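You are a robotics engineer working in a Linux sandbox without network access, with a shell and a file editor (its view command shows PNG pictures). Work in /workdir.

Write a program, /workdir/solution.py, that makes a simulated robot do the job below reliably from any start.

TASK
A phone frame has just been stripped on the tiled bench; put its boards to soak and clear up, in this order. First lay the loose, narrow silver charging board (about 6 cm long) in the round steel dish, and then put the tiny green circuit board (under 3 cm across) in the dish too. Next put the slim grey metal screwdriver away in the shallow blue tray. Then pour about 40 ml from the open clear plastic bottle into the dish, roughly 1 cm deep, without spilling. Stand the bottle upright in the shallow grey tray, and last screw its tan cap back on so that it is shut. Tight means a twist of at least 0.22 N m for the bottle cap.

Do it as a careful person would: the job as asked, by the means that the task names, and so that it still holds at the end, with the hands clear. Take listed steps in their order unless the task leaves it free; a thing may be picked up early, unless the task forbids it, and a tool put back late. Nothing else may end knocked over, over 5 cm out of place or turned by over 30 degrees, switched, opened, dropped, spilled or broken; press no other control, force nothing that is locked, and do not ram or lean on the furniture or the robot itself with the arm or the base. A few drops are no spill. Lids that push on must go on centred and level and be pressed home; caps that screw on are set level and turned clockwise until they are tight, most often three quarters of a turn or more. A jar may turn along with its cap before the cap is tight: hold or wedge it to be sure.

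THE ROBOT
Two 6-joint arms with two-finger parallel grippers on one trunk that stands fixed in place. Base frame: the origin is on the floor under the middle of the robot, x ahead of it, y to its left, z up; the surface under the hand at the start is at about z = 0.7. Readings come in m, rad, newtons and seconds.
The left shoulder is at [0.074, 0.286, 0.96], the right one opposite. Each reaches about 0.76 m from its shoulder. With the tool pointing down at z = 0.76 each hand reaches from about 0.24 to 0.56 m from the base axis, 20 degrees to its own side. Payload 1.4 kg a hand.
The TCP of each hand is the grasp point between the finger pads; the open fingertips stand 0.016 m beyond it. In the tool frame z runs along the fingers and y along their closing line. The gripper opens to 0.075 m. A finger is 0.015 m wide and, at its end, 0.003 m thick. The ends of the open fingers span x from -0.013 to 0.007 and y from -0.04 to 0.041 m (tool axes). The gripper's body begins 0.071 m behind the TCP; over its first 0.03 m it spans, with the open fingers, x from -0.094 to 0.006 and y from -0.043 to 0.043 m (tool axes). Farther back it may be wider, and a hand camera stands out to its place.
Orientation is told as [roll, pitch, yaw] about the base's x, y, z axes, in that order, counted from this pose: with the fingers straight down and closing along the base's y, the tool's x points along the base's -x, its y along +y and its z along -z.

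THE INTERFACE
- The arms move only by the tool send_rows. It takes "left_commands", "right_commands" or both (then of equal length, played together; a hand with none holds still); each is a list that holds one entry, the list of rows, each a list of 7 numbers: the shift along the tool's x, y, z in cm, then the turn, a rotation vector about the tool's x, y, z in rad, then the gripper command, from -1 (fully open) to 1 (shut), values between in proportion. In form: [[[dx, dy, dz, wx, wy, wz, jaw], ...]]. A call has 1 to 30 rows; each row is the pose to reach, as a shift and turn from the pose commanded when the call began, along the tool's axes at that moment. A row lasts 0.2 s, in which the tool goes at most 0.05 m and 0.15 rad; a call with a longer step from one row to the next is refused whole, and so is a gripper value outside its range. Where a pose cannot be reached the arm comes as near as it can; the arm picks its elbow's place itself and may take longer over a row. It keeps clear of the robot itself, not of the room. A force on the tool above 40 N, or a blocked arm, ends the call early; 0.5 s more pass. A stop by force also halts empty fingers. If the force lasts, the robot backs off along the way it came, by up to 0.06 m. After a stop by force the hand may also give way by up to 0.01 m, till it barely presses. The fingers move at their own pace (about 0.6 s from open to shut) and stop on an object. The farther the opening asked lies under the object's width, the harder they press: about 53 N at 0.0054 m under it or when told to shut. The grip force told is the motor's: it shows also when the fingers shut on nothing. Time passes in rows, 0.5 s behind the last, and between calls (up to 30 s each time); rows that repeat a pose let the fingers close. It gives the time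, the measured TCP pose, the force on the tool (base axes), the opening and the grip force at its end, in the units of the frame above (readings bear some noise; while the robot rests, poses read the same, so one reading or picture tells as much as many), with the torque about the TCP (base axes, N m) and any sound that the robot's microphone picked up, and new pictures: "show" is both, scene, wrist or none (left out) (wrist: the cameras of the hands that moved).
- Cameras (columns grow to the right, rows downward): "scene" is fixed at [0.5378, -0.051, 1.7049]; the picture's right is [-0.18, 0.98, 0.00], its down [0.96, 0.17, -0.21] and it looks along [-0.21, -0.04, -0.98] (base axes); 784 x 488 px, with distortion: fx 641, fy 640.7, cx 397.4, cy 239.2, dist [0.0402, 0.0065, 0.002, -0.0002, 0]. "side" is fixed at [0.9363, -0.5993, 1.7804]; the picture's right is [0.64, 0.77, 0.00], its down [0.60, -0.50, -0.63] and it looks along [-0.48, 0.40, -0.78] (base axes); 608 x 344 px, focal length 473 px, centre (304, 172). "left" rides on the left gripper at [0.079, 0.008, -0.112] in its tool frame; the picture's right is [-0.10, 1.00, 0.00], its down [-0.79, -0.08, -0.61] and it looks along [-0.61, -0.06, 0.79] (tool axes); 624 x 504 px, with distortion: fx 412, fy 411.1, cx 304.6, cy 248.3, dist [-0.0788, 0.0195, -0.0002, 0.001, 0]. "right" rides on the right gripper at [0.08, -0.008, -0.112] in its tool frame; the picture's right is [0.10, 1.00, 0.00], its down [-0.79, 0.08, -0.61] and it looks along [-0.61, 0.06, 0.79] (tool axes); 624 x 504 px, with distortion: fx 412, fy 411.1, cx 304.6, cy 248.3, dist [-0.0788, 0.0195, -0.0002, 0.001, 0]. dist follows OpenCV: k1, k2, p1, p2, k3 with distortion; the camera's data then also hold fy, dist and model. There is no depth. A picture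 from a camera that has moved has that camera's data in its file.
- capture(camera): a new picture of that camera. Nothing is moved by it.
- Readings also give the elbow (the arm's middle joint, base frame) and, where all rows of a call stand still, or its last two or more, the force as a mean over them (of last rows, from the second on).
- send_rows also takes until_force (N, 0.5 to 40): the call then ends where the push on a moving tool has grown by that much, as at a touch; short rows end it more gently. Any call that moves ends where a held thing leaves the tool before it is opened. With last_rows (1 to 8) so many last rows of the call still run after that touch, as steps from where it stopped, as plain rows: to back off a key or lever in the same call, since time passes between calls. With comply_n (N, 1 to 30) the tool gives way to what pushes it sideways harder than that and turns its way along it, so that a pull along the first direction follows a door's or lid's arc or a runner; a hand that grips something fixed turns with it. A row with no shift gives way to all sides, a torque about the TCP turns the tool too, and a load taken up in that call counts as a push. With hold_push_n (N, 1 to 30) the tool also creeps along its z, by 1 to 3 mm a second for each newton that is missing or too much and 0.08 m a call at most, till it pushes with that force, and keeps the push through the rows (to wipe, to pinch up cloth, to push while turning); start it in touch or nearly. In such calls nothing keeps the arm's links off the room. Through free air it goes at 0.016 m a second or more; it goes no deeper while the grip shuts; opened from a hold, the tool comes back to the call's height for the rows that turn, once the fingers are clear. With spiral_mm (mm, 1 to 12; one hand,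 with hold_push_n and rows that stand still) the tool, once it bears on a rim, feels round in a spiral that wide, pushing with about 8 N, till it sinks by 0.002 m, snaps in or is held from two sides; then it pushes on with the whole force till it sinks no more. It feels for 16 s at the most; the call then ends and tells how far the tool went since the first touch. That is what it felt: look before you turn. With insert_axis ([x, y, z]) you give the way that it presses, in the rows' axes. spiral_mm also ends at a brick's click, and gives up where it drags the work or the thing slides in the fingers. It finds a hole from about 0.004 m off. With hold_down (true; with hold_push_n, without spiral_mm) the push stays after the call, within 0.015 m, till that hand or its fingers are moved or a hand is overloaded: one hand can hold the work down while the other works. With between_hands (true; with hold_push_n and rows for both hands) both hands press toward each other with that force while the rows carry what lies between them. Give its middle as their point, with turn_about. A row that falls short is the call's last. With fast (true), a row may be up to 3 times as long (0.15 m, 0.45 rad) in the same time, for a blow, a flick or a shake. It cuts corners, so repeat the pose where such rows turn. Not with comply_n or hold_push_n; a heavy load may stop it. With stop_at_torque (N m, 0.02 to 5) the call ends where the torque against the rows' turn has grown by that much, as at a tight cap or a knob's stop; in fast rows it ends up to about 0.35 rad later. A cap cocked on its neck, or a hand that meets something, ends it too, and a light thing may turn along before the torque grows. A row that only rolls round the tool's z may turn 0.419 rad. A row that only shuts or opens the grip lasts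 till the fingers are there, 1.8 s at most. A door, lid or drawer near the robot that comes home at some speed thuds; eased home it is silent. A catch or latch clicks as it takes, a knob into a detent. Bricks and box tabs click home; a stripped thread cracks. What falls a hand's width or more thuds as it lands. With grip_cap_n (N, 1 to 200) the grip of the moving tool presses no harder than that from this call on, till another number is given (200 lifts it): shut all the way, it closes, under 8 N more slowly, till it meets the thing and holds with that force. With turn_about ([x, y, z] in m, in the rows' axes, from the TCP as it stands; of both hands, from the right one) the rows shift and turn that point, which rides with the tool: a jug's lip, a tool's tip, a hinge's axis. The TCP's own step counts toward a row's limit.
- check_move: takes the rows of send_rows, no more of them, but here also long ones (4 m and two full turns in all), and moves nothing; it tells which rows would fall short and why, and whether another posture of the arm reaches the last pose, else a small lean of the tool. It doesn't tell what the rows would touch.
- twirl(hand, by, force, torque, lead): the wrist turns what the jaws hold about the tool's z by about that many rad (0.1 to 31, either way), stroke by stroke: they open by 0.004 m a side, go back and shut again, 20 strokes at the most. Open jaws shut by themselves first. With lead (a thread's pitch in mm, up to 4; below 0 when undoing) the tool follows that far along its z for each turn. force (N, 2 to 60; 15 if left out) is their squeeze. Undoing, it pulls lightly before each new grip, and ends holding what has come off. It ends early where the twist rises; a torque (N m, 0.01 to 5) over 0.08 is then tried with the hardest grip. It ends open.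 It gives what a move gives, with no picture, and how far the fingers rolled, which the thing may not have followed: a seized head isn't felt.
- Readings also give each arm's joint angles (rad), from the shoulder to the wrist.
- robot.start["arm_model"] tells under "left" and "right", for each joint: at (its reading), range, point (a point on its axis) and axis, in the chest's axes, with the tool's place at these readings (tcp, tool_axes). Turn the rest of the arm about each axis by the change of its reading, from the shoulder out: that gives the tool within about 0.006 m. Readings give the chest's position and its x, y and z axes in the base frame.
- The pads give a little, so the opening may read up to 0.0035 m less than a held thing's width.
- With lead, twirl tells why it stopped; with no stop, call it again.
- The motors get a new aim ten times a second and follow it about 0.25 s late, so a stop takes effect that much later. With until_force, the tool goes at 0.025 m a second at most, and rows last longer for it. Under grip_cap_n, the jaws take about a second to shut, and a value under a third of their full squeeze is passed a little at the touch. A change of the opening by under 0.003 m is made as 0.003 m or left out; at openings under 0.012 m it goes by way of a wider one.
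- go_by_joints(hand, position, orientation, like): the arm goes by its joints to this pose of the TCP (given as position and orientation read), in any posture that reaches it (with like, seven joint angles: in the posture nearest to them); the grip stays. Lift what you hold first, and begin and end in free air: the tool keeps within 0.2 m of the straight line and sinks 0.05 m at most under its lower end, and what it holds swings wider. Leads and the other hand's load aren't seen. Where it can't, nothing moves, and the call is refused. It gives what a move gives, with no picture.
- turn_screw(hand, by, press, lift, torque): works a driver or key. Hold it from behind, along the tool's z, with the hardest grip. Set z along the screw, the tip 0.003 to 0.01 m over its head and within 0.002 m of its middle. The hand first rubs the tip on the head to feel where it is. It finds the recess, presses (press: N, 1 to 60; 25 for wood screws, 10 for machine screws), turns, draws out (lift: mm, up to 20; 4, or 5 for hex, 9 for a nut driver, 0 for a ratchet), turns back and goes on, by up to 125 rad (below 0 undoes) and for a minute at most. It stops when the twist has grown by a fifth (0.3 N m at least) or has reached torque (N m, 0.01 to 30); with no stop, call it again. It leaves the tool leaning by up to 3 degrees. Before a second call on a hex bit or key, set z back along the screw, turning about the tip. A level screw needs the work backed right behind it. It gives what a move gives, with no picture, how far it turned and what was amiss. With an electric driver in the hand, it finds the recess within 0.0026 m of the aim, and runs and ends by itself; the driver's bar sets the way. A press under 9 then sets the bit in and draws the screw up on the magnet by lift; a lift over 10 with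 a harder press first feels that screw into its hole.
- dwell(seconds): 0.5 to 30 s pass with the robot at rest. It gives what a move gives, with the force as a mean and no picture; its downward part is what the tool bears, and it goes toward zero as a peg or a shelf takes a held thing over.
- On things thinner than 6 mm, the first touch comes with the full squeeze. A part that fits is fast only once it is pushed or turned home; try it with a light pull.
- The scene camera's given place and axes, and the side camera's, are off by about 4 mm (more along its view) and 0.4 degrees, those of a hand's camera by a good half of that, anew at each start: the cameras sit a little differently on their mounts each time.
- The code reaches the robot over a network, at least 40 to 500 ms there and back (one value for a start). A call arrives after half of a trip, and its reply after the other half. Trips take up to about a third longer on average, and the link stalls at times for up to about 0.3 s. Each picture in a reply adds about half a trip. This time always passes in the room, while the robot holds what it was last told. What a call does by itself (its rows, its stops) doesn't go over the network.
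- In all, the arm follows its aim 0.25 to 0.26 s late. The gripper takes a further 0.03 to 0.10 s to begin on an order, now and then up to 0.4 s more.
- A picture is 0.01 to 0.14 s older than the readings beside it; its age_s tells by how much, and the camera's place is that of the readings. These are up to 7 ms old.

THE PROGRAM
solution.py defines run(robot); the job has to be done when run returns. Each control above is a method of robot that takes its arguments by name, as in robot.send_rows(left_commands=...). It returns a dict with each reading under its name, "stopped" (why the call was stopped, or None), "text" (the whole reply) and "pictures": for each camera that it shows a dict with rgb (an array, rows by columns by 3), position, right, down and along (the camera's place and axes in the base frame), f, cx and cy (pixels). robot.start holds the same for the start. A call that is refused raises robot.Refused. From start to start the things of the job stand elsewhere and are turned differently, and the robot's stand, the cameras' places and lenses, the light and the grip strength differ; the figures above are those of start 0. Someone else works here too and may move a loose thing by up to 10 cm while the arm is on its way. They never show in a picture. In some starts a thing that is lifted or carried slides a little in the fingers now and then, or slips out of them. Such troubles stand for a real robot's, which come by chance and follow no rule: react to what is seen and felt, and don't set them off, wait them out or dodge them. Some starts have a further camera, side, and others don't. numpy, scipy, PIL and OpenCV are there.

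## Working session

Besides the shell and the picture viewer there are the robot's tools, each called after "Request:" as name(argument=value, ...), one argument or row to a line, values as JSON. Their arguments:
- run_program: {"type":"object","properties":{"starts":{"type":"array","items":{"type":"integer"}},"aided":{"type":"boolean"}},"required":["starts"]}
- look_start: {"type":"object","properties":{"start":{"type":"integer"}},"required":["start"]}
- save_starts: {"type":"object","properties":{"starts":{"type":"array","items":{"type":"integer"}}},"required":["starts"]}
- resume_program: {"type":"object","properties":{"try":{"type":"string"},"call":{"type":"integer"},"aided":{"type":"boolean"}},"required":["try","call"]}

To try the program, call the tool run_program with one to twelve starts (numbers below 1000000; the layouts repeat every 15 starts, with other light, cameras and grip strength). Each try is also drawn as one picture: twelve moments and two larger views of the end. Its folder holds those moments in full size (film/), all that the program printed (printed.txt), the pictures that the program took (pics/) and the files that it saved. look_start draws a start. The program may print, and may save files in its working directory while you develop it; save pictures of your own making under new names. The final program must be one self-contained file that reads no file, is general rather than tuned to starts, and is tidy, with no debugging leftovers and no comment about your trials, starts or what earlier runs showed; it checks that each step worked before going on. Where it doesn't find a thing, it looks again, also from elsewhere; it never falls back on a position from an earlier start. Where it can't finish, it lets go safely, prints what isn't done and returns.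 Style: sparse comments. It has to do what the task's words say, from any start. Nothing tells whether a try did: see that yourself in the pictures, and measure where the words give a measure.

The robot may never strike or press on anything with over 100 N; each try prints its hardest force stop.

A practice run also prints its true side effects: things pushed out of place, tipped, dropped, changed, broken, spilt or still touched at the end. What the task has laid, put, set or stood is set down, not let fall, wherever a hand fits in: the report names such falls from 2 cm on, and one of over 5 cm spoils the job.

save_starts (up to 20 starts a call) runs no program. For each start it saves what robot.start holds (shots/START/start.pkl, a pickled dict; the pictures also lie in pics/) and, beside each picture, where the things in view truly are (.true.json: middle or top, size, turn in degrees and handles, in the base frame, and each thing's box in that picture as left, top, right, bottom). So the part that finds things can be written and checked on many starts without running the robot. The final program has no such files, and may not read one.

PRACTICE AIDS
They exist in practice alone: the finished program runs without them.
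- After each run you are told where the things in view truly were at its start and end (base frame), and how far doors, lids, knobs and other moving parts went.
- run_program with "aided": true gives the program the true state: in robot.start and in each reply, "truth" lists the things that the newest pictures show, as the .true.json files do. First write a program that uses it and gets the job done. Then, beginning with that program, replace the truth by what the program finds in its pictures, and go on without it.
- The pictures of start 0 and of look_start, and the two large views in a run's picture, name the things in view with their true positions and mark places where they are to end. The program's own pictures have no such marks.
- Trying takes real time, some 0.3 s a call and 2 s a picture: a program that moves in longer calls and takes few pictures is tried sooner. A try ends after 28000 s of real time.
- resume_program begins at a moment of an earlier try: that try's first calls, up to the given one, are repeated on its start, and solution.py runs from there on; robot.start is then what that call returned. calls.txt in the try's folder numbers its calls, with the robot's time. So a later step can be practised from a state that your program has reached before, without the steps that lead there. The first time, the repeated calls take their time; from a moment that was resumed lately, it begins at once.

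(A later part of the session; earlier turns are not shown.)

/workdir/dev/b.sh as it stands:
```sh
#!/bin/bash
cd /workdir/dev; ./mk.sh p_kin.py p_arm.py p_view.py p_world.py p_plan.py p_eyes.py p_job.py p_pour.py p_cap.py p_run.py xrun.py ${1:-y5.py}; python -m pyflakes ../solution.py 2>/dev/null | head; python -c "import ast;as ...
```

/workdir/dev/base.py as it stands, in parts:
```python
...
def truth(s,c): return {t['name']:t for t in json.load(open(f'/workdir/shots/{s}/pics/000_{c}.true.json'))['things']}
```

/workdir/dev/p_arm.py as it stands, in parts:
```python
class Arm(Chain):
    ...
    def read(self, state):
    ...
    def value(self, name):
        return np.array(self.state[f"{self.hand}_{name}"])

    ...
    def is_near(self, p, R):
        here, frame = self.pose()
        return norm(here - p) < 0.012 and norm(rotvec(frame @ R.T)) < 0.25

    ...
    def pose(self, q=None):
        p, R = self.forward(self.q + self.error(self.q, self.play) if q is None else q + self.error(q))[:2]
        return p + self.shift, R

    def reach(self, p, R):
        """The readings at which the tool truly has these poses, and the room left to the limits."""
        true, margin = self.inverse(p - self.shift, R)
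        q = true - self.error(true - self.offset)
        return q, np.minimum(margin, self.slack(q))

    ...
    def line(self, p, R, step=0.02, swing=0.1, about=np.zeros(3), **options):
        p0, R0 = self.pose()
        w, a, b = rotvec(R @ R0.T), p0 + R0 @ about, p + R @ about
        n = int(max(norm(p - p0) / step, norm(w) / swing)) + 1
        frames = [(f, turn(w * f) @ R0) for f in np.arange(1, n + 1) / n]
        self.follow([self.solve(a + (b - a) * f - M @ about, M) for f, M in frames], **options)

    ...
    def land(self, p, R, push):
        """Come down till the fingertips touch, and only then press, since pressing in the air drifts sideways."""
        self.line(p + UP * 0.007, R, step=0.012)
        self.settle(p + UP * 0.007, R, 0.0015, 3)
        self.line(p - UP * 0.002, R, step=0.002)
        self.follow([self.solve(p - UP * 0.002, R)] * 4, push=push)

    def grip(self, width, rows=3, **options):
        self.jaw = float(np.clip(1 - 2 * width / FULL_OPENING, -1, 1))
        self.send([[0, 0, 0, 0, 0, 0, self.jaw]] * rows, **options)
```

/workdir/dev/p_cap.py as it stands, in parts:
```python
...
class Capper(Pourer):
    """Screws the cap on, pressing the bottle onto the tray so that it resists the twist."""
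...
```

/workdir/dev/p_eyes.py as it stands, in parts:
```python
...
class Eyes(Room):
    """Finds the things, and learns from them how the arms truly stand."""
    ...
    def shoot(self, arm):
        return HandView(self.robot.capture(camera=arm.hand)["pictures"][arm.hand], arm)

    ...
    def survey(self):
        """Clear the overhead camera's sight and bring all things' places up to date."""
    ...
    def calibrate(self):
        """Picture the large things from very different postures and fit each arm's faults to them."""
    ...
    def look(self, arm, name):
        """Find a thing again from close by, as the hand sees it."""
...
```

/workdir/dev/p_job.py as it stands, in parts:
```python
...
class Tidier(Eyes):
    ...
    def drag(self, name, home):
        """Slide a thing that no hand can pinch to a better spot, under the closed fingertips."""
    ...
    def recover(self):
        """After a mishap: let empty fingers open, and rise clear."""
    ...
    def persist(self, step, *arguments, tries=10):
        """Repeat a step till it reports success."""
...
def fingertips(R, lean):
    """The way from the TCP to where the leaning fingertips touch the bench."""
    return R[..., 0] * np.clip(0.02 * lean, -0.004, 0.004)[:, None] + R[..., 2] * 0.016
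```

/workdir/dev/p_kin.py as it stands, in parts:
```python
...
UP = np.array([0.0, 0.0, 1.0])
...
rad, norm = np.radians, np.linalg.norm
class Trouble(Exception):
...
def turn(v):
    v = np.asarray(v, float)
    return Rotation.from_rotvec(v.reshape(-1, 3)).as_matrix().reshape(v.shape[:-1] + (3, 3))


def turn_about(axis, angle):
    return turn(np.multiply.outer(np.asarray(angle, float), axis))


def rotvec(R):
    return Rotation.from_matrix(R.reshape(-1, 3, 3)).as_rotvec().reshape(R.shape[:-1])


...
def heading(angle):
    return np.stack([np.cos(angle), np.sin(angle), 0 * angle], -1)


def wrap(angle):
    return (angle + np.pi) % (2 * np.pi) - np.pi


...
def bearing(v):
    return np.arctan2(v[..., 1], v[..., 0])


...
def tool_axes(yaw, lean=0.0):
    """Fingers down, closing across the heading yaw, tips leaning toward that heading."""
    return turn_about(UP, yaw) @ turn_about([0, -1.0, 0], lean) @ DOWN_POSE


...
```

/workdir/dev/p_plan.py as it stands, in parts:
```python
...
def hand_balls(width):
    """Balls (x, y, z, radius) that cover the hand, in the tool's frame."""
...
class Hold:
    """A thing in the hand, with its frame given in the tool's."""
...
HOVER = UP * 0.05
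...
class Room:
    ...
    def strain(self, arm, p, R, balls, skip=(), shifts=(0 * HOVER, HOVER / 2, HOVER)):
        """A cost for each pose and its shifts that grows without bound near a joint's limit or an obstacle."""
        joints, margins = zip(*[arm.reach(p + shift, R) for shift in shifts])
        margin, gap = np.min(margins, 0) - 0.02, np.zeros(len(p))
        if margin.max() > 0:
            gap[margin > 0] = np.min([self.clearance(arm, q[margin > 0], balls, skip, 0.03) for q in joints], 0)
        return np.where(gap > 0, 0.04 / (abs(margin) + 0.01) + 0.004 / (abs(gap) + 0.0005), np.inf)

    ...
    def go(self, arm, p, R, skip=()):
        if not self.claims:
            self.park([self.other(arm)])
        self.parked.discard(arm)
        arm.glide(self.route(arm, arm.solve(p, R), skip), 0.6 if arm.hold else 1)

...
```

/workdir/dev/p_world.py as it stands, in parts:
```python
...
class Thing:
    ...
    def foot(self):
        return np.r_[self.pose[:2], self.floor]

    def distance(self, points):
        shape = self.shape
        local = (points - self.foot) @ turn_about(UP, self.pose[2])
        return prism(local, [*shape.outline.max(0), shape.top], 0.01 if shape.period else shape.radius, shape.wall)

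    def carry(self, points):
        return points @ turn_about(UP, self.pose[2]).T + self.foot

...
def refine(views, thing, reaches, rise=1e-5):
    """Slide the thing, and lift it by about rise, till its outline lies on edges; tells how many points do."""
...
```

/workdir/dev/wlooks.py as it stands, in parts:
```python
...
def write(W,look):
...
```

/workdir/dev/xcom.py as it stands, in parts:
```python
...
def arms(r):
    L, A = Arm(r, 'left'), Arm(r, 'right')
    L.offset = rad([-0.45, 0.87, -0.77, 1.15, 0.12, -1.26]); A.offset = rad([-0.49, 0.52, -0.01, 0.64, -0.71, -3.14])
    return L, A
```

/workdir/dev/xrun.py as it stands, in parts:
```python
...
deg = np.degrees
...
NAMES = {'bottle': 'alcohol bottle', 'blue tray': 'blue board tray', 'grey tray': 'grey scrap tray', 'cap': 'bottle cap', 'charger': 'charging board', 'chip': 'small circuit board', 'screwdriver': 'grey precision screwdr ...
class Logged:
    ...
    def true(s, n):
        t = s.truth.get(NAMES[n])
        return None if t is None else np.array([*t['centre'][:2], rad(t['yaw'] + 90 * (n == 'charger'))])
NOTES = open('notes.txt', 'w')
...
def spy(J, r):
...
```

View /tmp/a.png

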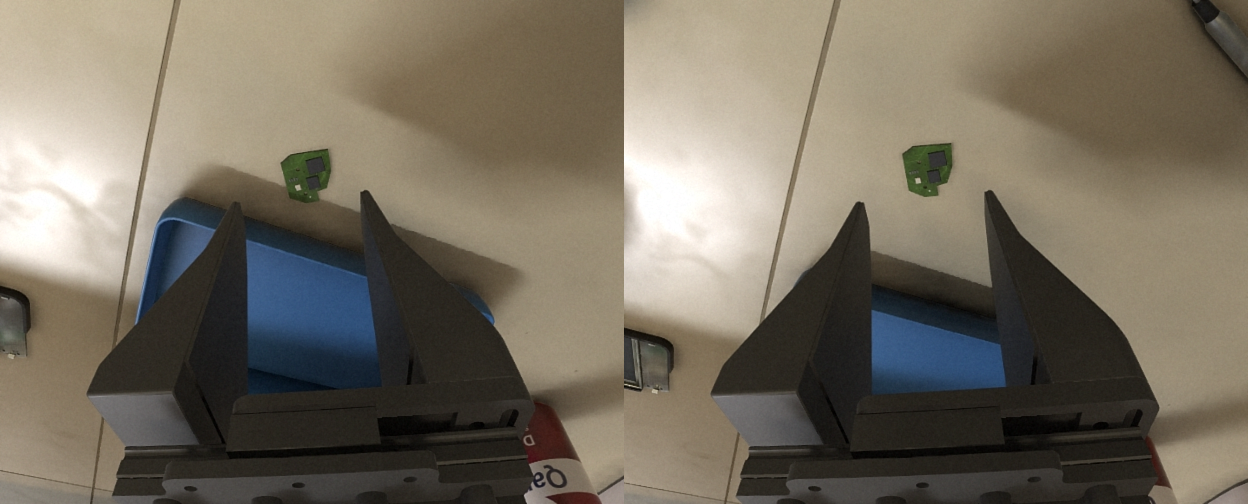

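```bash
cd /workdir/dev; cat y4.py | cut -c1-260; for d in 025 026 027 028 029 030; do echo == $d; grep -v "survey\|look \|calib" ../runs/$d*/notes.txt | cut -c1-150 | head -14; done
```

```text
def main(r):
    J = Pourer(r); wrapm, keep = spy(J, r)
    J.survey(); J.calibrate(); name = 'chip'; home = np.array([.36, .24, .7]); rng = np.random.default_rng(3); ok = False; arm = J.arms[0]; lost = True
    J.stow('charger', 'dish'); J.stow('screwdriver', 'blue tray')
    for trial, (x, y, ang, half, push, cap, steps, final, lean) in enumerate(TRIALS):
      try:
        if lost: J.survey()
        lost = True
        for looks in range(4):
            thing = J.things[name]; best = (np.inf,)
            for h in (half, 1 - half):
                R = tool_axes(thing.pose[2] + rad(ang) + np.pi * h, rad(lean)); p = thing.carry(np.array([x, y, 0]) / 1000) - R @ [np.clip(lean / 12, -1, 1) * .0045, 0, .016]
                if np.isfinite(J.strain(arm, p[None], R[None], hand_balls(.045), [name])[0]): break
            else: raise Trouble('no grip')
            here, frame = arm.pose()
            if looks and norm(here - p - HOVER) < 0.012 and norm(rotvec(frame @ R.T)) < 0.25: break
            arm.jaw = 1 - 2 * .042 / FULL_OPENING
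            J.go(arm, p + HOVER, R); J.look(arm, name)
        if cap == 0:
            t0 = r.true(name); arm.grip(0, grip_cap_n=200); arm.line(p + UP * .006, R, step=.012); arm.settle(p + UP * .006, R); arm.line(p - UP * .001, R, step=.002); arm.follow([arm.solve(p - UP * .001, R)] * 4, push=push)
            d = heading(np.array(rng.uniform(0, 6.28))) * .04 if norm(thing.foot - home) < .02 else (home - thing.foot) / norm(home - thing.foot) * .04
            f = arm.value('contact_force'); arm.line(p + d - UP * .001, R, step=.004, push=push); f2 = arm.value('contact_force'); arm.line(p + d + HOVER, R, step=.006); arm.grip(.042); J.shoot(arm); t1 = r.true(name)
            say(r, 'TRIAL', trial, 'DRAG', lean, push, f, f2, d[:2], (t1 - t0)[:2], deg(wrap(t1 - t0)[2])); thing.pose[:2] += d[:2]; J.look(arm, name); lost = False; continue
        t0 = r.true(name); th = Thing(name, thing.pose); rels = []
        def see(label):
            r.label = '%s %d' % (label, trial); v = J.shoot(arm); r.label = None; refine(v, th, (10, 8, 5, 3))
            rel = ((v.tcp + v.axes[:, 2] * .016 - th.foot) @ turn_about(UP, th.pose[2]) * 1e3); rels.append('%s(%.1f %.1f %.0f w%.1f)' % (label, *rel[:2], deg(wrap(2 * (bearing(v.axes[:, 0]) - th.pose[2] - rad(ang))) / 2), arm.width * 1e3))
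        arm.line(p + UP * 0.006, R, step=0.012); arm.settle(p + UP * 0.006, R); arm.line(p - UP * .002, R, step=0.002); f0 = arm.value('contact_force')[2]; arm.follow([arm.solve(p - UP * .002, R)] * 4, push=push)
        pp, RR = arm.pose(); f = arm.value('contact_force')[2]; see('down')
        try:
            for w in steps: arm.grip(w / 1000, rows=2, grip_cap_n=200)
            arm.grip(final / 1000, rows=4, grip_cap_n=cap)
        except Stopped: pass
        w1 = arm.width; g1 = arm.value('grasp_force'); J.shoot(arm); t1 = r.true(name)
        ok = w1 > .015
        if ok:
            try: arm.line(p + UP * .03, R, step=0.006)
            except Stopped: pass
            J.shoot(arm); t = r.truth[NAMES[name]]; ok = t['centre'][2] > .71
        say(r, 'TRIAL', trial, (lean, h, x), deg(rotvec(R.T @ RR)).round(1)[:2], 'f', f0, f, *rels, 'w', w1, g1, arm.width, 'OK' if ok else 'FAIL', ((t1 - t0)[:2] @ turn_about(UP, t0[2])[:2, :2] * 1e3).round(), deg(wrap(t1 - t0)[2]).round())
        if ok:
            hold = Hold(Thing(name, thing.pose), p, R); nx = TRIALS[(trial + 1) % len(TRIALS)]
            for d in rng.uniform(-40, 40, 3).tolist() + [None]:
                R2 = R if d is None else turn_about(UP, bearing(home - arm.base) + rad(d - nx[2]) - np.pi * nx[3] - thing.pose[2]) @ R; p2 = home - R2 @ hold.foot
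                if arm.reach(p2, R2)[1] > .1 and np.isfinite(J.strain(arm, p2[None], R2[None], hand_balls(.045), [name])[0]): break
            J.go(arm, p2 + UP * .03, R2, [name]); arm.line(p2 + UP * .002, R2, step=.006); thing.pose[:] = [*(p2 + R2 @ hold.foot)[:2], bearing((R2 @ hold.axes)[:, 0])]
            arm.grip(.042); arm.line(p2 + HOVER, R2, step=.01)
        else: arm.grip(.042); arm.line(p + HOVER, R, step=.01); J.look(arm, name)
        lost = False
      except Exception as e:
        say(r, 'EXC', trial, repr(e)[:100]); ok = False; J.mistakes = []; J.recover()
        if sum(1 for _ in open('notes.txt') if 'EXC' in _) > 8: break
TRIALS = [(0, 0, 0, 0, push, 0, [], 0, lean) for push, lean in ((3, 0), (6, 25), (3, -25))] + [(x, 0, -3.5, half, 6, 200, [], 0, lean) for x in (11, 9) for half in (1, 0) for lean in (7, -7, 15, -15, 25, -25)]
== 025
[50 145s] picked charger w 0.015 lean 8.0
[74 192s] picked screwdriver w 0.0073 lean -0.0
[105 240s] TRIAL 0 (10, 0, -4.8, 1, 5, 12) [ 0.1  0.4 -0.3] f 5.1 down(12.8 1.5 0 w42.0) s(12.7 2.0 1 w28.0) s(13.9 -2.6 -6 w25.2) s(12.3 -7.1 -8 w22.
[121 269s] send_rows stopped in row 2 (left hand): the held thing left the tool; the commanded pose is now the measured one ['stopped in row 2 (left h
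[124 272s] TRIAL 1 (0, -2.5, 85, 1, 5, 12) [ 0.4  0.3 -0.1] f 3.8 down(-2.2 1.0 -0 w42.0) s(-2.2 1.0 -0 w33.3) s(1.1 1.4 -3 w29.0) shut(-1.2 2.7 -4 w2
[139 293s] send_rows stopped in row 1 (left hand): the force on the tool passed its limit at 40 N (the readings are from after the stop); the commande
[140 293s] TRIAL 2 (7, 0, -4.8, 1, 5, 12) [ 0.9 -1.1 -0. ] f 7.1 down(2.6 5.3 -0 w42.3) s(2.6 1.9 1 w27.6) s(3.6 -0.7 0 w23.8) s(3.6 6.4 23 w19.9) shu
[160 322s] TRIAL 3 (0, 0, 85, 1, 5, 12) [0.1 0.3 0.1] f 3.3 down(-0.5 2.0 -0 w42.0) s(-0.9 1.7 -1 w33.3) s(-0.8 1.5 -1 w29.4) s(-0.8 1.4 -4 w23.8) shu
[173 342s] send_rows stopped in row 2 (left hand): the held thing left the tool; the commanded pose is now the measured one ['stopped in row 2 (left h
[176 345s] TRIAL 4 (10, 0, -4.8, 0, 5, 12) [-1.   0.4 -0.3] f 5.0 down(10.0 4.8 -0 w42.0) s(11.0 2.2 2 w27.3) s(11.1 0.3 -1 w24.1) shut(10.6 -0.5 -1 w
[196 371s] TRIAL 5 (0, -2.5, 85, 1, 5, 12) [0.4 0.  0.2] f 4.1 down(-0.6 -1.2 -1 w42.3) s(0.1 -1.2 -2 w33.3) s(-0.1 -1.5 -1 w27.6) s(0.4 -1.4 -2 w24.8
[215 398s] TRIAL 6 (7, 0, -4.8, 0, 5, 12) [-0.9 -0.3  0.2] f 6.9 down(8.4 6.4 2 w41.6) s(8.9 2.2 -1 w26.6) s(8.6 0.1 -4 w23.4) s(6.0 -3.4 -28 w22.0) s
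[235 435s] TRIAL 7 (0, 0, 85, 0, 5, 12) [0.4 0.9 0.3] f 4.7 down(0.3 -3.9 -0 w42.3) s(-1.2 -3.0 -1 w31.1) s(-0.7 -2.9 -1 w27.3) s(-2.4 -1.7 -20 w24.1)
[252 461s] TRIAL 8 (10, 0, -4.8, 1, 5, 12) [-0.7 -0.1  0.2] f 5.5 down(9.6 -4.2 -0 w42.3) shut(10.0 -7.7 -3 w21.7) OK [13. -3.] 1.0
== 026
[53 152s] picked charger w 0.015 lean 9.0
[75 196s] picked screwdriver w 0.007 lean -1.0
[97 235s] TRIAL 0 (11, 0, 1, 4, 200, [], 0) [-0.  -0.3] f 1.8 0.5 down(10.5 0.2 -0 w42.0) w 0.0 40.0 0.0 FAIL [0. 1.] 3.0
[111 256s] send_rows stopped in row 3 (left hand): the held thing left the tool; the commanded pose is now the measured one ['stopped in row 3 (left h
[112 256s] TRIAL 1 (11, 0, 1, 4, 25, [], 0) [0.1 0.1] f 3.0 0.4 down(11.3 -0.4 -0 w42.3) w 0.022 21.3 0.0 FAIL [0. 1.] 3.0
[129 280s] send_rows stopped in row 3 (left hand): the held thing left the tool; the commanded pose is now the measured one ['stopped in row 3 (left h
[130 280s] TRIAL 2 (11, 0, 1, 1, 2, [27], 0) [-0.1  0.3] f 3.6 2.9 down(10.8 -0.4 -0 w42.3) w 0.0224 5.6 0.0018 FAIL [ 4. -1.] 3.0
[147 303s] TRIAL 3 (11, 0, 1, 3, 200, [], 22) [0.3 0.2] f 4.5 0.6 down(12.6 0.4 -0 w42.3) w 0.0224 0.3 0.022 FAIL [-0.  2.] 1.0
[162 324s] TRIAL 4 (11, 0, 1, 14, 22, [], 0) [0.3 0.9] f 3.8 10.7 down(10.6 -0.6 -1 w42.3) w 0.0206 21.0 0.0206 OK [16. -1.] 3.0
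[178 350s] TRIAL 5 (11, 0, 1, 0.5, 10, [], 0) [-0.1  0. ] f 2.2 -1.7 down(10.9 -0.3 -0 w41.6) w 0.022 12.3 0.022 OK [9. 2.] 2.0
[194 374s] TRIAL 6 (11, 0, 1, 3, 200, [], 20.5) [-0.1 -0.1] f 1.7 0.7 down(8.0 0.3 -1 w42.0) w 0.021 0.6 0.021 FAIL [-0.  1.] 0.0
[208 393s] TRIAL 7 (11, 0, 1, 4, 200, [], 0) [ 0.  -0.4] f 3.7 0.3 down(9.2 0.0 -0 w42.0) w 0.0213 56.9 0.0213 OK [10. -0.] 2.0
[222 414s] TRIAL 8 (11, 0, 1, 4, 25, [], 0) [-0.1 -0.1] f 3.5 1.5 down(9.3 -0.4 -1 w42.3) w 0.0 17.1 0.0 FAIL [0. 0.] 1.0
[237 436s] send_rows stopped in row 4 (left hand): the held thing left the tool; the commanded pose is now the measured one ['stopped in row 4 (left h
== 027
[52 144s] send_rows None ["left hand out of reach, approached as far as the arm can: row 1 (row 1: the arm would meet the robot's body; short by 0.011
[53 145s] send_rows None ["left hand out of reach, approached as far as the arm can: row 1 (row 1: the arm would meet the robot's body; short by 0.012
== 028
== 029
[47 137s] picked charger w 0.0154 lean -0.0
[69 183s] picked screwdriver w 0.0077 lean -1.0
[95 227s] TRIAL 0 (13, 0, 1, 6, 200, [], 0) [-0.1 -0.7] f 4.2 10.8 down(8.0 -2.0 -1 w41.6) w 0.0192 56.1 0.0192 OK [18.  1.] 11.0
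[111 256s] TRIAL 1 (0, 4, 1, 6, 200, [], 0) [-0.1 -0.1] f 2.6 7.5 down(0.4 2.6 -1 w42.3) w 0.0 40.7 0.0 FAIL [-7.  3.] -1.0
[126 279s] TRIAL 2 (15.5, 0, 1, 6, 200, [], 0) [ 0.7 -0.3] f 4.8 10.4 down(13.9 2.0 -2 w42.0) w 0.0 42.5 0.0 FAIL [10. -2.] 2.0
[141 303s] TRIAL 3 (0, 7.5, 1, 6, 200, [], 0) [-0.  -0.8] f 3.1 8.9 down(0.1 3.4 -1 w42.3) w 0.0 39.4 0.0 FAIL [-7. 31.] -20.0
[154 324s] TRIAL 4 (12, 0, 0, 6, 200, [], 0) [-0.3  0.3] f 2.5 7.9 down(12.9 -0.7 -1 w42.3) w 0.0217 57.0 0.0217 OK [6. 1.] -5.0
[172 355s] TRIAL 5 (11, 0, 1, 6, 200, [], 0) [ 0.5 -0.4] f 4.3 7.3 down(9.6 -2.4 -1 w41.6) w 0.0217 56.9 0.0217 OK [-2. -4.] 13.0
[190 384s] TRIAL 6 (0, 3, 1, 6, 200, [], 0) [0.2 0.3] f 3.0 8.9 down(-0.1 3.0 -2 w41.6) w 0.0255 56.8 0.0255 OK [-0.  4.] -9.0
[204 409s] send_rows stopped in row 4 (left hand): the force on the tool passed its limit at 40 N (the readings are from after the stop); the commande
[205 409s] TRIAL 7 (0, 3, 1, 6, 200, [], 0) [0.6 0.5] f 4.0 10.1 down(-3.2 5.8 -0 w41.6) w 0.0255 57.0 0.0 FAIL [-2. -2.] 8.0
[222 441s] TRIAL 8 (13, 0, 1, 6, 15, [], 0) [ 0.3 -0.6] f 3.6 9.4 down(10.5 0.5 -0 w42.3) w 0.022 12.6 0.022 OK [9. 0.] 4.0
[233 463s] send_rows stopped in row 1 (left hand): the force on the tool passed its limit at 40 N (the readings are from after the stop); the commande
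[235 466s] send_rows stopped in row 6 (left hand): the force on the tool passed its limit at 40 N (the readings are from after the stop); the commande
== 030
[46 139s] picked charger w 0.015 lean 0.0
[68 184s] picked screwdriver w 0.007 lean -0.0
[94 232s] TRIAL 0 DRAG 0 3 [-2.9  0.7  4.1] [-4.4 -1.8  5.1] [0.0297 0.0268] [0.018 0.017] 1.0000000000000142
[108 255s] TRIAL 1 DRAG 25 6 [-2.3  0.2 10.6] [-4.8 -3.1 13. ] [0.0296 0.0269] [0.002 0.006] 0.0
[123 280s] TRIAL 2 DRAG -25 3 [ 2.9 -1.9  4.9] [-4.6 -1.   5.1] [0.0313 0.025 ] [0.02  0.021] 0.9999999999999887
[138 300s] TRIAL 3 (7, 1, 11) [ 0.2 -0. ] f 1.3 7.9 down(6.6 1.1 -1 w41.6) w 0.0213 56.9 0.0213 OK [ 8. -0.] 3.0
[154 324s] TRIAL 4 (-7, 1, 11) [0.2 0.2] f 5.0 7.5 down(13.4 0.4 -0 w42.3) w 0.0 43.5 0.0 FAIL [-65. -30.] -67.0
[157 328s] EXC 4 Trouble('the chip is not where it was seen')
[160 335s] EXC 5 Trouble('no grip')
[161 335s] EXC 6 Trouble('no grip')
[162 335s] EXC 7 Trouble('no grip')
[163 335s] EXC 8 Trouble('no grip')
[164 335s] EXC 9 Trouble('no grip')
[165 335s] EXC 10 Trouble('no grip')
```

```bash
cd /workdir/dev; python -c "import mujoco" 2>&1 | tail -1; cat > y6.py <<'E'
def main(r):
    J = Capper(r); wrapm, keep = spy(J, r); det = J.detect
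    def detect(view, name, near=None, span=.03):
        o = det(view, name, near, span); t = r.true(name)
        if t is None or r.truth[NAMES[name]]['at'] != r.n or (near is not None and span < .1): return o
        return Thing(name, t) if o is None or norm(o.pose[:2] - t[:2]) > .03 else o
    J.detect = detect
    J.survey(); J.calibrate(); name = 'chip'; rng = np.random.default_rng(int(r.t * 10)); arm = J.arms[0]
    J.persist(J.stow, 'charger', 'dish'); J.persist(J.stow, 'screwdriver', 'blue tray')
    c = arm.base + UP * .7 + heading(rad(rng.uniform(-50, 15, 400))) * rng.uniform(.27, .38, (400, 1))
    home = c[np.min([t.distance(c) for n, t in J.things.items() if n != name], 0).argmax()]; lost = True; exc = 0
    print('home', home, file=NOTES); J.look = lambda a, n, f=J.look.__closure__: Eyes.look(J, a, n)
    order = np.concatenate([rng.permutation(len(V)) for _ in range(ROUNDS)])
    for trial, k in enumerate(order):
      v = dict(x=12, y=0, ang=-3, push=6, caps=[200], lean=0, roll=0, op=43, steps=[]); v.update(V[k])
      try:
        if lost: J.survey()
        lost = True
        for looks in range(4):
            thing = J.things[name]; opts = []
            for h in (0, 1):
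                R = tool_axes(thing.pose[2] + rad(v['ang']) + np.pi * h, rad(v['lean'])); p = thing.carry(np.array([v['x'], v['y'], 0]) / 1000) - fingertips(R[None], rad([v['lean']]))[0]
                R = R @ turn([rad(v['roll']), 0, 0])
                opts.append((J.strain(arm, p[None], R[None], hand_balls(.045), [name])[0] + norm(arm.reach(p, R)[0] - arm.q), h, p, R))
            cost, h, p, R = min(opts, key=lambda o: o[0])
            if not np.isfinite(cost): raise Trouble('no grip')
            if looks and arm.is_near(p + HOVER, R): break
            arm.jaw = 1 - 2 * v['op'] / 75
            J.go(arm, p + HOVER, R); J.look(arm, name)
        t00 = r.true(name); arm.land(p, R, v['push']); f = arm.value('contact_force')[2]; z0, RR = arm.pose()
        r.label = 'down %d' % trial; w = J.shoot(arm); r.label = None; t0 = r.true(name); th = Thing(name, thing.pose); refine([w], th, (10, 8, 5, 3))
        rel = (w.tcp + w.axes[:, 2] * .016 - th.foot) @ turn_about(UP, th.pose[2]) * 1e3; ws = []; st = ''
        try:
            for s in v['steps']: arm.grip(s / 1000, rows=1, grip_cap_n=200)
            for cap in v['caps']: arm.grip(0, rows=4, grip_cap_n=cap); ws.append('%.1f/%.0f' % (arm.width * 1e3, arm.value('grasp_force')))
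        except Stopped: st = 'STOP'
        dz = (arm.pose()[0] - z0)[2] * 1e3; res = 'moved' if norm((t0 - t00)[:2]) > .008 else 'ok' if arm.width > .017 and not st else 'FAIL'
        if res == 'ok':
            try: arm.line(p + UP * .03, R, step=0.006)
            except Stopped: res = 'lost'
        else: arm.jaw = 1 - 2 * 43 / 75; arm.line(p + HOVER, R, step=.006)
        r.label = 'up %d' % trial; J.shoot(arm); r.label = None; t1 = r.true(name); t = r.truth[NAMES[name]]
        if res == 'ok' and t['centre'][2] < .71: res = 'lost'
        print('TRIAL', trial, 'V%d' % k, res, 'h%d' % h, 'tilt', deg(rotvec(R.T @ RR)).round(1)[:2], 'f', f, 'rel', rel.round(1), *ws, st, 'dz %.1f' % dz, 'd', ((t1 - t0)[:2] @ turn_about(UP, t0[2])[:2, :2] * 1e3).round(), deg(wrap(t1 - t0)[2]).round(), 'tilt', t['tilt'], file=NOTES, flush=True)
        if res == 'ok':
            hold = Hold(Thing(name, thing.pose), p, R)
            for d in rng.uniform(-60, 60, 30):
                R2 = tool_axes(bearing(home - arm.base) + rad(d), rad(v['lean'])); p2 = home - R2 @ hold.foot
                if arm.reach(p2, R2)[1] > .1 and np.isfinite(J.strain(arm, p2[None], R2[None], hand_balls(.045), [name])[0]): break
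            try: J.go(arm, p2 + UP * .03, R2, [name]); arm.line(p2 + UP * .002, R2, step=.006)
            except Stopped: print('TRIAL', trial, 'V%d' % k, 'dropped', file=NOTES); J.recover(); continue
            thing.pose[:] = [*(p2 + R2 @ hold.foot)[:2], bearing((R2 @ hold.axes)[:, 0])]
            arm.grip(.043); arm.line(p2 + HOVER, R2, step=.01)
        else: J.look(arm, name)
        lost = False
      except Exception as e:
        print('EXC', trial, repr(e)[:100], file=NOTES); J.mistakes = []; exc += 1
        try:
            J.recover()
            if 'no grip' in repr(e): J.drag(name, 'dish')
        except Trouble: pass
        if exc > 8: break
V = [dict(), dict(caps=[12]), dict(caps=[5, 20]), dict(x=3, caps=[5, 20]), dict(x=0, y=3, ang=85, caps=[5, 20]), dict(push=14, caps=[5, 20])]
ROUNDS = 5
E
./b.sh y6.py; cat > tr.sh <<'E'
#!/bin/bash
cat ../runs/$1*/notes.txt | grep "^TRIAL" | awk '{c[$3" "$4]++} END{for(k in c) print k, c[k]}' | sort | awk '{if($1!=p){printf "\n%s:",$1;p=$1} printf " %s %s",$2,$3} END{print ""}'
E
chmod +x tr.sh
```

```text
(no output)
```

Request:
run_program(
  starts=[217,211],
  aided=true,
)

```text
start 217: the program ran to its end; ended at 962 s after 474 calls; force stops 1, the hardest at 40 N; side effects: none; picture: runs/038_start217/film.png
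truly, at the start (base frame, m): charging board middle [0.254, 0.147, 0.702], turned 23.0 degrees; dish top [0.436, -0.008, 0.704], turned 161.0 degrees; small circuit board middle [0.376, 0.206, 0.701], turned -143.0 degrees; steel alcohol dish middle [0.436, -0.008, 0.716], turned 161.0 degrees; grey precision screwdriver middle [0.227, 0.285, 0.704], turned -103.0 degrees; board tray top [0.47, 0.24, 0.702], turned -90.0 degrees; alcohol bottle middle [0.534, -0.159, 0.778], turned -119.0 degrees; scrap tray top [0.256, -0.158, 0.702], turned 76.0 degrees; grey scrap tray middle [0.256, -0.158, 0.712], turned 76.0 degrees; bottle cap middle [0.29, 0.04, 0.711], turned -90.0 degrees; blue board tray middle [0.47, 0.24, 0.712], turned -90.0 degrees; foil tape strip middle [0.534, 0.038, 0.702], turned -90.0 degrees; stripped phone frame middle [0.55, 0.0, 0.703], turned -90.0 degrees; foil tape tail middle [0.554, 0.038, 0.702], turned to -0.2 degrees (shut 0.0, open 100.0); foil tape tail middle [0.57, 0.038, 0.702], turned to 0.2 degrees (shut 0.0, open 100.0); empty red can middle [0.516, 0.454, 0.768], turned -132.0 degrees
truly, at the end (base frame, m): charging board middle [0.437, -0.007, 0.706], turned -40.0 degrees; dish top [0.436, -0.008, 0.704], turned 161.0 degrees; small circuit board middle [0.308, 0.168, 0.701], turned 8.0 degrees; steel alcohol dish middle [0.436, -0.008, 0.716], turned 161.0 degrees; grey precision screwdriver middle [0.47, 0.252, 0.706], turned -90.0 degrees; board tray top [0.47, 0.24, 0.702], turned -90.0 degrees; alcohol bottle middle [0.534, -0.159, 0.778], turned -119.0 degrees; scrap tray top [0.256, -0.158, 0.702], turned 76.0 degrees; bottle cap middle [0.29, 0.04, 0.711], turned -90.0 degrees; blue board tray middle [0.47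, 0.24, 0.712], turned -90.0 degrees; foil tape strip middle [0.534, 0.038, 0.702], turned -90.0 degrees; foil tape tail middle [0.554, 0.038, 0.702], turned to -0.2 degrees (shut 0.0, open 100.0); foil tape tail middle [0.57, 0.038, 0.702], turned to 0.2 degrees (shut 0.0, open 100.0); stripped phone frame middle [0.55, 0.0, 0.703], turned -90.0 degrees; grey scrap tray middle [0.256, -0.158, 0.712], turned 76.0 degrees; white backlight panel middle [0.617, 0.326, 0.713], turned -128.0 degrees
truly, parts that move: foil tape tail turns from 0 (shut) to 100 (open) degrees: -0.2 at the start, -0.2 to -0.2 on the way, -0.2 at the end; foil tape tail turns from 0 (shut) to 100 (open) degrees: 0.2 at the start, 0.2 to 0.2 on the way, 0.2 at the end; curved tweezers arm turns from 0 (shut) to 4 (open) degrees: -0 at the start, -0 to -0 on the way, -0 at the end; near board catch slides from 0 (shut) to 1 (open) mm: -0 at the start, -0 to -0 on the way, -0 at the end; foil tape tail turns from 0 (shut) to 100 (open) degrees: -0.2 at the start, -0.2 to -0.2 on the way, -0.2 at the end; pliers handle turns from 0 (shut) to 38 (open) degrees: 0 at the start, 0 to 0 on the way, 0 at the end; far board catch slides from 0 (shut) to 1 (open) mm: -0 at the start, -0 to -0 on the way, -0 at the end
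Trying again: the blue tray does not hold still.

start 211: the program ran to its end; ended at 665 s after 348 calls; force stops 0; side effects: small board on the floor; small board was dropped, not set down; picture: runs/038_start211/film.png
truly, at the start (base frame, m): charging board middle [0.343, 0.184, 0.702], turned 65.0 degrees; dish top [0.42, 0.032, 0.704], turned -11.0 degrees; small circuit board middle [0.289, 0.127, 0.701], turned 68.0 degrees; steel alcohol dish middle [0.42, 0.032, 0.716], turned -11.0 degrees; grey precision screwdriver middle [0.245, 0.183, 0.704], turned -8.0 degrees; board tray top [0.47, 0.19, 0.702], turned -90.0 degrees; alcohol bottle middle [0.565, -0.203, 0.778], turned 98.0 degrees; scrap tray top [0.374, -0.211, 0.702], turned 143.0 degrees; bottle cap middle [0.29, -0.01, 0.711], turned -90.0 degrees; blue board tray middle [0.47, 0.19, 0.712], turned -90.0 degrees; grey scrap tray middle [0.374, -0.211, 0.712], turned 143.0 degrees; empty red can middle [0.516, 0.404, 0.768], turned -132.0 degrees; foil tape strip middle [0.534, -0.012, 0.702], turned -90.0 degrees; foil tape tail middle [0.554, -0.012, 0.702], turned to -0.2 degrees (shut 0.0, open 100.0); foil tape tail middle [0.57, -0.012, 0.702], turned to 0.2 degrees (shut 0.0, open 100.0); stripped phone frame middle [0.55, -0.05, 0.703], turned -90.0 degrees
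truly, at the end (base frame, m): charging board middle [0.419, 0.036, 0.706], turned 1.0 degrees; dish top [0.423, 0.032, 0.704], turned -10.0 degrees; small circuit board middle [0.078, 0.232, 0.001], turned 67.0 degrees; steel alcohol dish middle [0.423, 0.032, 0.716], turned -10.0 degrees; grey precision screwdriver middle [0.468, 0.188, 0.706], turned 80.0 degrees; board tray top [0.468, 0.19, 0.702], turned -90.0 degrees; alcohol bottle middle [0.565, -0.203, 0.778], turned 98.0 degrees; scrap tray top [0.374, -0.211, 0.702], turned 143.0 degrees; empty red can middle [0.516, 0.404, 0.768], turned -132.0 degrees; grey scrap tray middle [0.374, -0.211, 0.712], turned 143.0 degrees; blue board tray middle [0.468, 0.19, 0.712], turned -90.0 degrees; narrow charger lead tip middle [0.543, -0.493, 0.703], turned 179.0 degrees
truly, parts that move: foil tape tail turns from 0 (shut) to 100 (open) degrees: -0.2 at the start, -0.2 to -0.2 on the way, -0.2 at the end; foil tape tail turns from 0 (shut) to 100 (open) degrees: 0.2 at the start, 0.2 to 0.2 on the way, 0.2 at the end; foil tape tail turns from 0 (shut) to 100 (open) degrees: -0.2 at the start, -0.2 to -0.2 on the way, -0.2 at the end; near board catch slides from 0 (shut) to 1 (open) mm: -0 at the start, -0 to -0 on the way, -0 at the end; far board catch slides from 0 (shut) to 1 (open) mm: -0 at the start, -0 to -0 on the way, -0 at the end
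```

```bash
cd /workdir/dev; ./tr.sh 038; for d in 038_start217 038_start211; do grep "^TRIAL\|^EXC\|thud" ../runs/$d/notes.txt | cut -c6-150; echo; done
```

```text
V0: FAIL 1 ok 5
V1: FAIL 1 ok 4
V2: FAIL 2 lost 1 ok 5
V3: FAIL 3 lost 3 ok 2
V4: FAIL 2 dropped 1 lost 1 ok 2
V5: lost 2 ok 5
 Trouble('no grip')
 1 V5 ok h1 tilt [-0.5 -0.4] f 17.5 rel [10.3  0.5 -2. ] 40.3/5 23.0/0  dz -0.2 d [ 3. -2.] 4.0 tilt 1
 2 V3 FAIL h1 tilt [0.4 0. ] f 11.0 rel [ 3.   0.7 -0.9] 40.7/4 16.6/0  dz -0.0 d [22. -1.] 21.0 tilt 0
 3 V2 FAIL h1 tilt [ 0.2 -0.2] f 9.9 rel [ 9.  -0.2 -0.7] 34.9/4 11.2/4  dz 0.1 d [35. -0.] 21.0 tilt 0
 Trouble('no grip')
 Trouble('no grip')
 6 V2 lost h1 tilt [ 0.1 -0.2] f 12.2 rel [10.4 -0.2 -0.6] 41.0/4 22.3/4  dz 0.2 d [35.  2.] 36.0 tilt 0
 Trouble('no grip')
 Trouble('no grip')
 9 V3 FAIL h1 tilt [-0.4  0.3] f 11.8 rel [ 2.8 -0.  -0.8] 38.2/3 0.0/3  dz 0.1 d [21. -2.] 4.0 tilt 0
0 Trouble('no grip')
 11 V4 FAIL h0 tilt [ 0.2 -0.2] f 11.8 rel [-0.8  5.  -0.5] 38.2/4 10.1/0  dz -0.1 d [-9. 32.] -15.0 tilt 0
 12 V1 FAIL h1 tilt [0.1 0.3] f 12.9 rel [12.8  1.8 -0.7] STOP dz 1.4 d [-11.   1.] 9.0 tilt 0
 13 V5 lost h1 tilt [-0.2  0.5] f 17.1 rel [13.5 -1.  -1.4] 40.7/3 22.3/3  dz 0.0 d [31. -3.] 7.0 tilt 0
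 14 V4 ok h0 tilt [ 0.4 -0.3] f 12.3 rel [-0.   4.7 -0.3] 40.3/4 25.9/20  dz -0.2 d [ 3. 10.] -2.0 tilt 1
 15 V2 FAIL h1 tilt [0.1 0. ] f 10.8 rel [11.3  1.9 -0.8] 37.8/3 15.8/0  dz -0.2 d [31. -1.] 26.0 tilt 0
 16 V3 lost h1 tilt [-0.7  0.8] f 11.2 rel [ 4.5 -2.1 -0.4] 29.5/3 19.4/17  dz -0.2 d [17. -1.] 10.0 tilt 0
 17 V0 ok h1 tilt [-0.2 -0.3] f 13.8 rel [10.5  0.2 -0.3] 21.6/50  dz -0.0 d [ 6. -1.] 3.0 tilt 3
 18 V0 FAIL h1 tilt [-0.2  0.2] f 12.3 rel [12.9  0.  -0.8] 0.0/35  dz 0.9 d [  8. -12.] 4.0 tilt 0
 19 V5 ok h1 tilt [-0.2  0.2] f 19.4 rel [11.6 -1.2 -1.1] 41.0/5 22.0/17  dz 0.1 d [4. 1.] 3.0 tilt 0
 20 V1 ok h1 tilt [0.1 0.3] f 10.8 rel [12.9 -0.1 -0.6] 22.0/14  dz -0.1 d [14.  3.] 3.0 tilt 4
 21 V3 FAIL h1 tilt [0.2 0. ] f 10.3 rel [ 3.9  0.4 -0.5] 40.7/3 0.0/4  dz 0.1 d [23.  0.] 29.0 tilt 0
 22 V4 lost h0 tilt [0.4 0.5] f 10.0 rel [ 0.3  1.3 -0.3] 40.7/2 20.2/0  dz -0.1 d [-6. 26.] -22.0 tilt 0
 23 V2 ok h1 tilt [0.  0.3] f 10.9 rel [11.6 -0.  -0.5] 34.6/4 22.0/20  dz -0.1 d [ 8. -0.] 3.0 tilt 9
 24 V1 ok h1 tilt [-0.2  0.1] f 11.4 rel [11.1 -0.5 -0.8] 22.0/12  dz 0.0 d [8. 0.] 3.0 tilt 1
 25 V4 FAIL h1 tilt [-0.3 -0. ] f 10.0 rel [-0.9  1.1 -0.9] STOP dz 0.6 d [-7. 25.] -24.0 tilt 0
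 26 V0 ok h0 tilt [-0.2 -0.4] f 14.7 rel [12.6 -1.4 -0.6] 21.6/50  dz -0.0 d [ 1. -1.] 3.0 tilt 1
 27 V5 ok h0 tilt [-0.4 -0.3] f 16.9 rel [14.2 -1.4 -1.4] 40.3/5 22.7/2  dz 0.0 d [2. 2.] 4.0 tilt 1
 28 V2 ok h0 tilt [0.3 0.1] f 9.6 rel [13.  -0.3 -1. ] 29.2/4 22.0/18  dz -0.2 d [11.  1.] 4.0 tilt 2
 29 V3 ok h0 tilt [-0.   0.1] f 9.9 rel [ 3.9  0.1 -0.9] 33.8/4 22.0/19  dz -0.1 d [ 0. -1.] 3.0 tilt 3

 0 V0 ok h1 tilt [0.5 0.2] f 10.9 rel [13.7  2.3 -0.5] 21.5/58  dz -0.2 d [1. 2.] 4.0 tilt 1
 1 V1 ok h1 tilt [0.2 0.3] f 9.7 rel [12.2 -0.4 -0.7] 22.2/13  dz -0.0 d [2. 1.] 3.0 tilt 1
 Trouble('no grip')
 3 V2 ok h1 tilt [0.6 0.3] f 12.2 rel [12.2  2.4 -0.4] 37.4/4 22.6/7  dz -0.3 d [4. 1.] 4.0 tilt 1
 4 V3 lost h1 tilt [ 0.1 -0.3] f 10.0 rel [ 2.1  0.6 -0.7] 40.7/5 27.8/5  dz -0.1 d [18.  4.] 18.0 tilt 0
 5 V5 lost h1 tilt [ 0.2 -0.4] f 19.5 rel [10.4 -0.6 -0.9] 41.1/7 31.4/8  dz -0.3 d [1. 2.] 5.0 tilt 0
 6 V3 ok h1 tilt [ 0.2 -0.1] f 11.8 rel [ 2.7 -0.5 -0.7] 41.1/4 28.5/6  dz -0.1 d [ 0. -1.] 3.0 tilt 0
 Trouble('no grip')
 8 V5 ok h1 tilt [-0.1  0.5] f 17.8 rel [13.3 -1.1 -0.8] 37.4/5 27.0/1  dz 0.1 d [1. 1.] 5.0 tilt 1
 Trouble('no grip')
 10 V2 ok h1 tilt [0.3 0.2] f 10.1 rel [12.5  0.9 -0.5] 40.3/3 27.4/4  dz -0.1 d [4. 2.] 4.0 tilt 1
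 11 V0 ok h1 tilt [-0.4 -0.6] f 11.0 rel [ 7.5 -1.1 -0.3] 21.5/58  dz -0.5 d [5. 3.] 3.0 tilt 2
 12 V5 ok h1 tilt [-0.1 -0.1] f 17.1 rel [10.9 -0.1 -0.8] 37.4/7 27.8/8  dz -0.0 d [-1.  1.] 4.0 tilt 1
 13 V2 ok h1 tilt [0.4 0.4] f 11.5 rel [12.5  2.  -0.6] 37.0/4 22.9/0  dz -0.1 d [3. 1.] 4.0 tilt 1
4 Trouble('no grip')
 15 V3 lost h1 tilt [ 0.4 -0.3] f 9.7 rel [ 1.8 -0.1 -0.7] 34.8/3 19.6/1  dz 0.0 d [25. -3.] -18.0 tilt 0
 16 V1 ok h1 tilt [ 0.2 -0.1] f 12.0 rel [ 9.7 -1.8 -1.1] 22.2/9  dz 0.0 d [1. 1.] 3.0 tilt 1
 17 V0 ok h1 tilt [-0.2 -0.3] f 12.9 rel [11.4 -0.4 -0.5] 21.5/58  dz -0.2 d [4. 1.] 4.0 tilt 0
 18 V4 ok h1 tilt [0.1 0. ] f 11.6 rel [ 0.   2.9 -0.6] 40.3/5 27.4/1  dz -0.1 d [0. 3.] 2.0 tilt 0
648s] send_rows stopped in row 8 (left hand): the held thing left the tool; the commanded pose is now the measured one ['heard: thud, thud', 'sto
 18 V4 dropped
9 Trouble('no grip')
0 Trouble('no grip')
1 Trouble('no grip')
2 Trouble('no grip')
3 Trouble('no grip')
```

```bash
cd /workdir/dev; python - <<'E'
s=open('y6.py').read()
s=s.replace("op=43, steps=[])","op=43, steps=[], final=0)").replace("arm.grip(0, rows=4, grip_cap_n=cap)","arm.grip(v['final'] / 1000, rows=5, grip_cap_n=cap)")
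s=s.replace("arm.width > .017 and not st","arm.width > .017 and arm.value('grasp_force') > 8 and not st")
s=s.replace("home = c[np.min","c = c[c[:, 0] > J.things['cap'].foot[0] + .02]; home = c[np.min")
s=s[:s.index("V = [")]+"V = [dict(), dict(push=15), dict(final=18.5), dict(final=18.5, push=15), dict(final=17, push=22), dict(final=18.5, push=15, x=15)]\nROUNDS = 5\n"
open('y6.py','w').write(s)
E
./b.sh y6.py
```

```text
(no output)
```

Request:
run_program(
  starts=[217,218],
  aided=true,
)

```text
start 217: the program ran to its end; ended at 797 s after 471 calls; force stops 9, the hardest at 40 N; side effects: none; picture: runs/039_start217/film.png
truly, at the start (base frame, m): charging board middle [0.254, 0.147, 0.702], turned 23.0 degrees; dish top [0.436, -0.008, 0.704], turned 161.0 degrees; small circuit board middle [0.376, 0.206, 0.701], turned -143.0 degrees; steel alcohol dish middle [0.436, -0.008, 0.716], turned 161.0 degrees; grey precision screwdriver middle [0.227, 0.285, 0.704], turned -103.0 degrees; board tray top [0.47, 0.24, 0.702], turned -90.0 degrees; alcohol bottle middle [0.534, -0.159, 0.778], turned -119.0 degrees; scrap tray top [0.256, -0.158, 0.702], turned 76.0 degrees; grey scrap tray middle [0.256, -0.158, 0.712], turned 76.0 degrees; bottle cap middle [0.29, 0.04, 0.711], turned -90.0 degrees; blue board tray middle [0.47, 0.24, 0.712], turned -90.0 degrees; foil tape strip middle [0.534, 0.038, 0.702], turned -90.0 degrees; stripped phone frame middle [0.55, 0.0, 0.703], turned -90.0 degrees; foil tape tail middle [0.554, 0.038, 0.702], turned to -0.2 degrees (shut 0.0, open 100.0); foil tape tail middle [0.57, 0.038, 0.702], turned to 0.2 degrees (shut 0.0, open 100.0); empty red can middle [0.516, 0.454, 0.768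], turned -132.0 degrees
truly, at the end (base frame, m): charging board middle [0.44, -0.005, 0.706], turned -40.0 degrees; dish top [0.435, -0.008, 0.704], turned 161.0 degrees; small circuit board middle [0.304, 0.147, 0.701], turned -164.0 degrees; steel alcohol dish middle [0.435, -0.008, 0.716], turned 161.0 degrees; grey precision screwdriver middle [0.471, 0.242, 0.706], turned -100.0 degrees; board tray top [0.47, 0.24, 0.702], turned -90.0 degrees; alcohol bottle middle [0.534, -0.159, 0.778], turned -119.0 degrees; scrap tray top [0.256, -0.158, 0.702], turned 76.0 degrees; bottle cap middle [0.29, 0.04, 0.711], turned -90.0 degrees; blue board tray middle [0.47, 0.24, 0.712], turned -90.0 degrees; foil tape strip middle [0.534, 0.038, 0.702], turned -90.0 degrees; foil tape tail middle [0.554, 0.038, 0.702], turned to -0.2 degrees (shut 0.0, open 100.0); stripped phone frame middle [0.55, 0.0, 0.703], turned -90.0 degrees; foil tape tail middle [0.57, 0.038, 0.702], turned to 0.2 degrees (shut 0.0, open 100.0); grey scrap tray middle [0.256, -0.158, 0.712], turned 76.0 degrees; small ivory phone shell middle [0.629, 0.301, 0.709], turned -95.0 degrees
truly, parts that move: foil tape tail turns from 0 (shut) to 100 (open) degrees: -0.2 at the start, -0.2 to -0.2 on the way, -0.2 at the end; foil tape tail turns from 0 (shut) to 100 (open) degrees: 0.2 at the start, 0.2 to 0.2 on the way, 0.2 at the end; curved tweezers arm turns from 0 (shut) to 4 (open) degrees: -0 at the start, -0 to -0 on the way, -0 at the end; near board catch slides from 0 (shut) to 1 (open) mm: -0 at the start, -0 to -0 on the way, -0 at the end; foil tape tail turns from 0 (shut) to 100 (open) degrees: -0.2 at the start, -0.2 to -0.2 on the way, -0.2 at the end; pliers handle turns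 from 0 (shut) to 38 (open) degrees: 0 at the start, 0 to 0 on the way, 0 at the end; far board catch slides from 0 (shut) to 1 (open) mm: -0 at the start, -0 to -0 on the way, -0 at the end

start 218: the program ran to its end; ended at 544 s after 305 calls; force stops 1, the hardest at 40 N; side effects: small board on the floor; picture: runs/039_start218/film.png
truly, at the start (base frame, m): charging board middle [0.252, 0.194, 0.702], turned 3.0 degrees; dish top [0.49, 0.074, 0.704], turned 12.0 degrees; small circuit board middle [0.325, 0.334, 0.701], turned 169.0 degrees; steel alcohol dish middle [0.49, 0.074, 0.716], turned 12.0 degrees; grey precision screwdriver middle [0.388, 0.196, 0.704], turned 140.0 degrees; board tray top [0.52, 0.24, 0.702], turned -90.0 degrees; alcohol bottle middle [0.604, -0.235, 0.778], turned 60.0 degrees; scrap tray top [0.352, -0.109, 0.702], turned -23.0 degrees; grey scrap tray middle [0.352, -0.109, 0.712], turned -23.0 degrees; bottle cap middle [0.34, 0.04, 0.711], turned -90.0 degrees; blue board tray middle [0.52, 0.24, 0.712], turned -90.0 degrees; stripped phone frame middle [0.6, 0.0, 0.703], turned -90.0 degrees; foil tape strip middle [0.584, 0.038, 0.702], turned -90.0 degrees; foil tape tail middle [0.604, 0.038, 0.702], turned to -0.2 degrees (shut 0.0, open 100.0); foil tape tail middle [0.62, 0.038, 0.702], turned to 0.2 degrees (shut 0.0, open 100.0)
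truly, at the end (base frame, m): charging board middle [0.489, 0.074, 0.706], turned -20.0 degrees; dish top [0.49, 0.074, 0.704], turned 12.0 degrees; small circuit board middle [-0.728, -2.285, 0.001], turned -15.0 degrees; steel alcohol dish middle [0.49, 0.074, 0.716], turned 12.0 degrees; grey precision screwdriver middle [0.508, 0.264, 0.706], turned 110.0 degrees; board tray top [0.52, 0.24, 0.702], turned -90.0 degrees; alcohol bottle middle [0.604, -0.235, 0.778], turned 60.0 degrees; scrap tray top [0.352, -0.109, 0.702], turned -23.0 degrees; empty red can middle [0.566, 0.454, 0.768], turned -132.0 degrees; blue board tray middle [0.52, 0.24, 0.712], turned -90.0 degrees; grey scrap tray middle [0.352, -0.109, 0.712], turned -23.0 degrees
truly, parts that move: foil tape tail turns from 0 (shut) to 100 (open) degrees: -0.2 at the start, -0.2 to -0.2 on the way, -0.2 at the end; foil tape tail turns from 0 (shut) to 100 (open) degrees: 0.2 at the start, 0.2 to 0.2 on the way, 0.2 at the end; near board catch slides from 0 (shut) to 1 (open) mm: -0 at the start, -0 to -0 on the way, -0 at the end; far board catch slides from 0 (shut) to 1 (open) mm: -0 at the start, -0 to -0 on the way, -0 at the end; foil tape tail turns from 0 (shut) to 100 (open) degrees: -0.2 at the start, -0.2 to -0.2 on the way, -0.2 at the end
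Trying again: the charger is not between the fingers.
Trying again: the charger is not between the fingers.
Trying again: the charger is not between the fingers.
```

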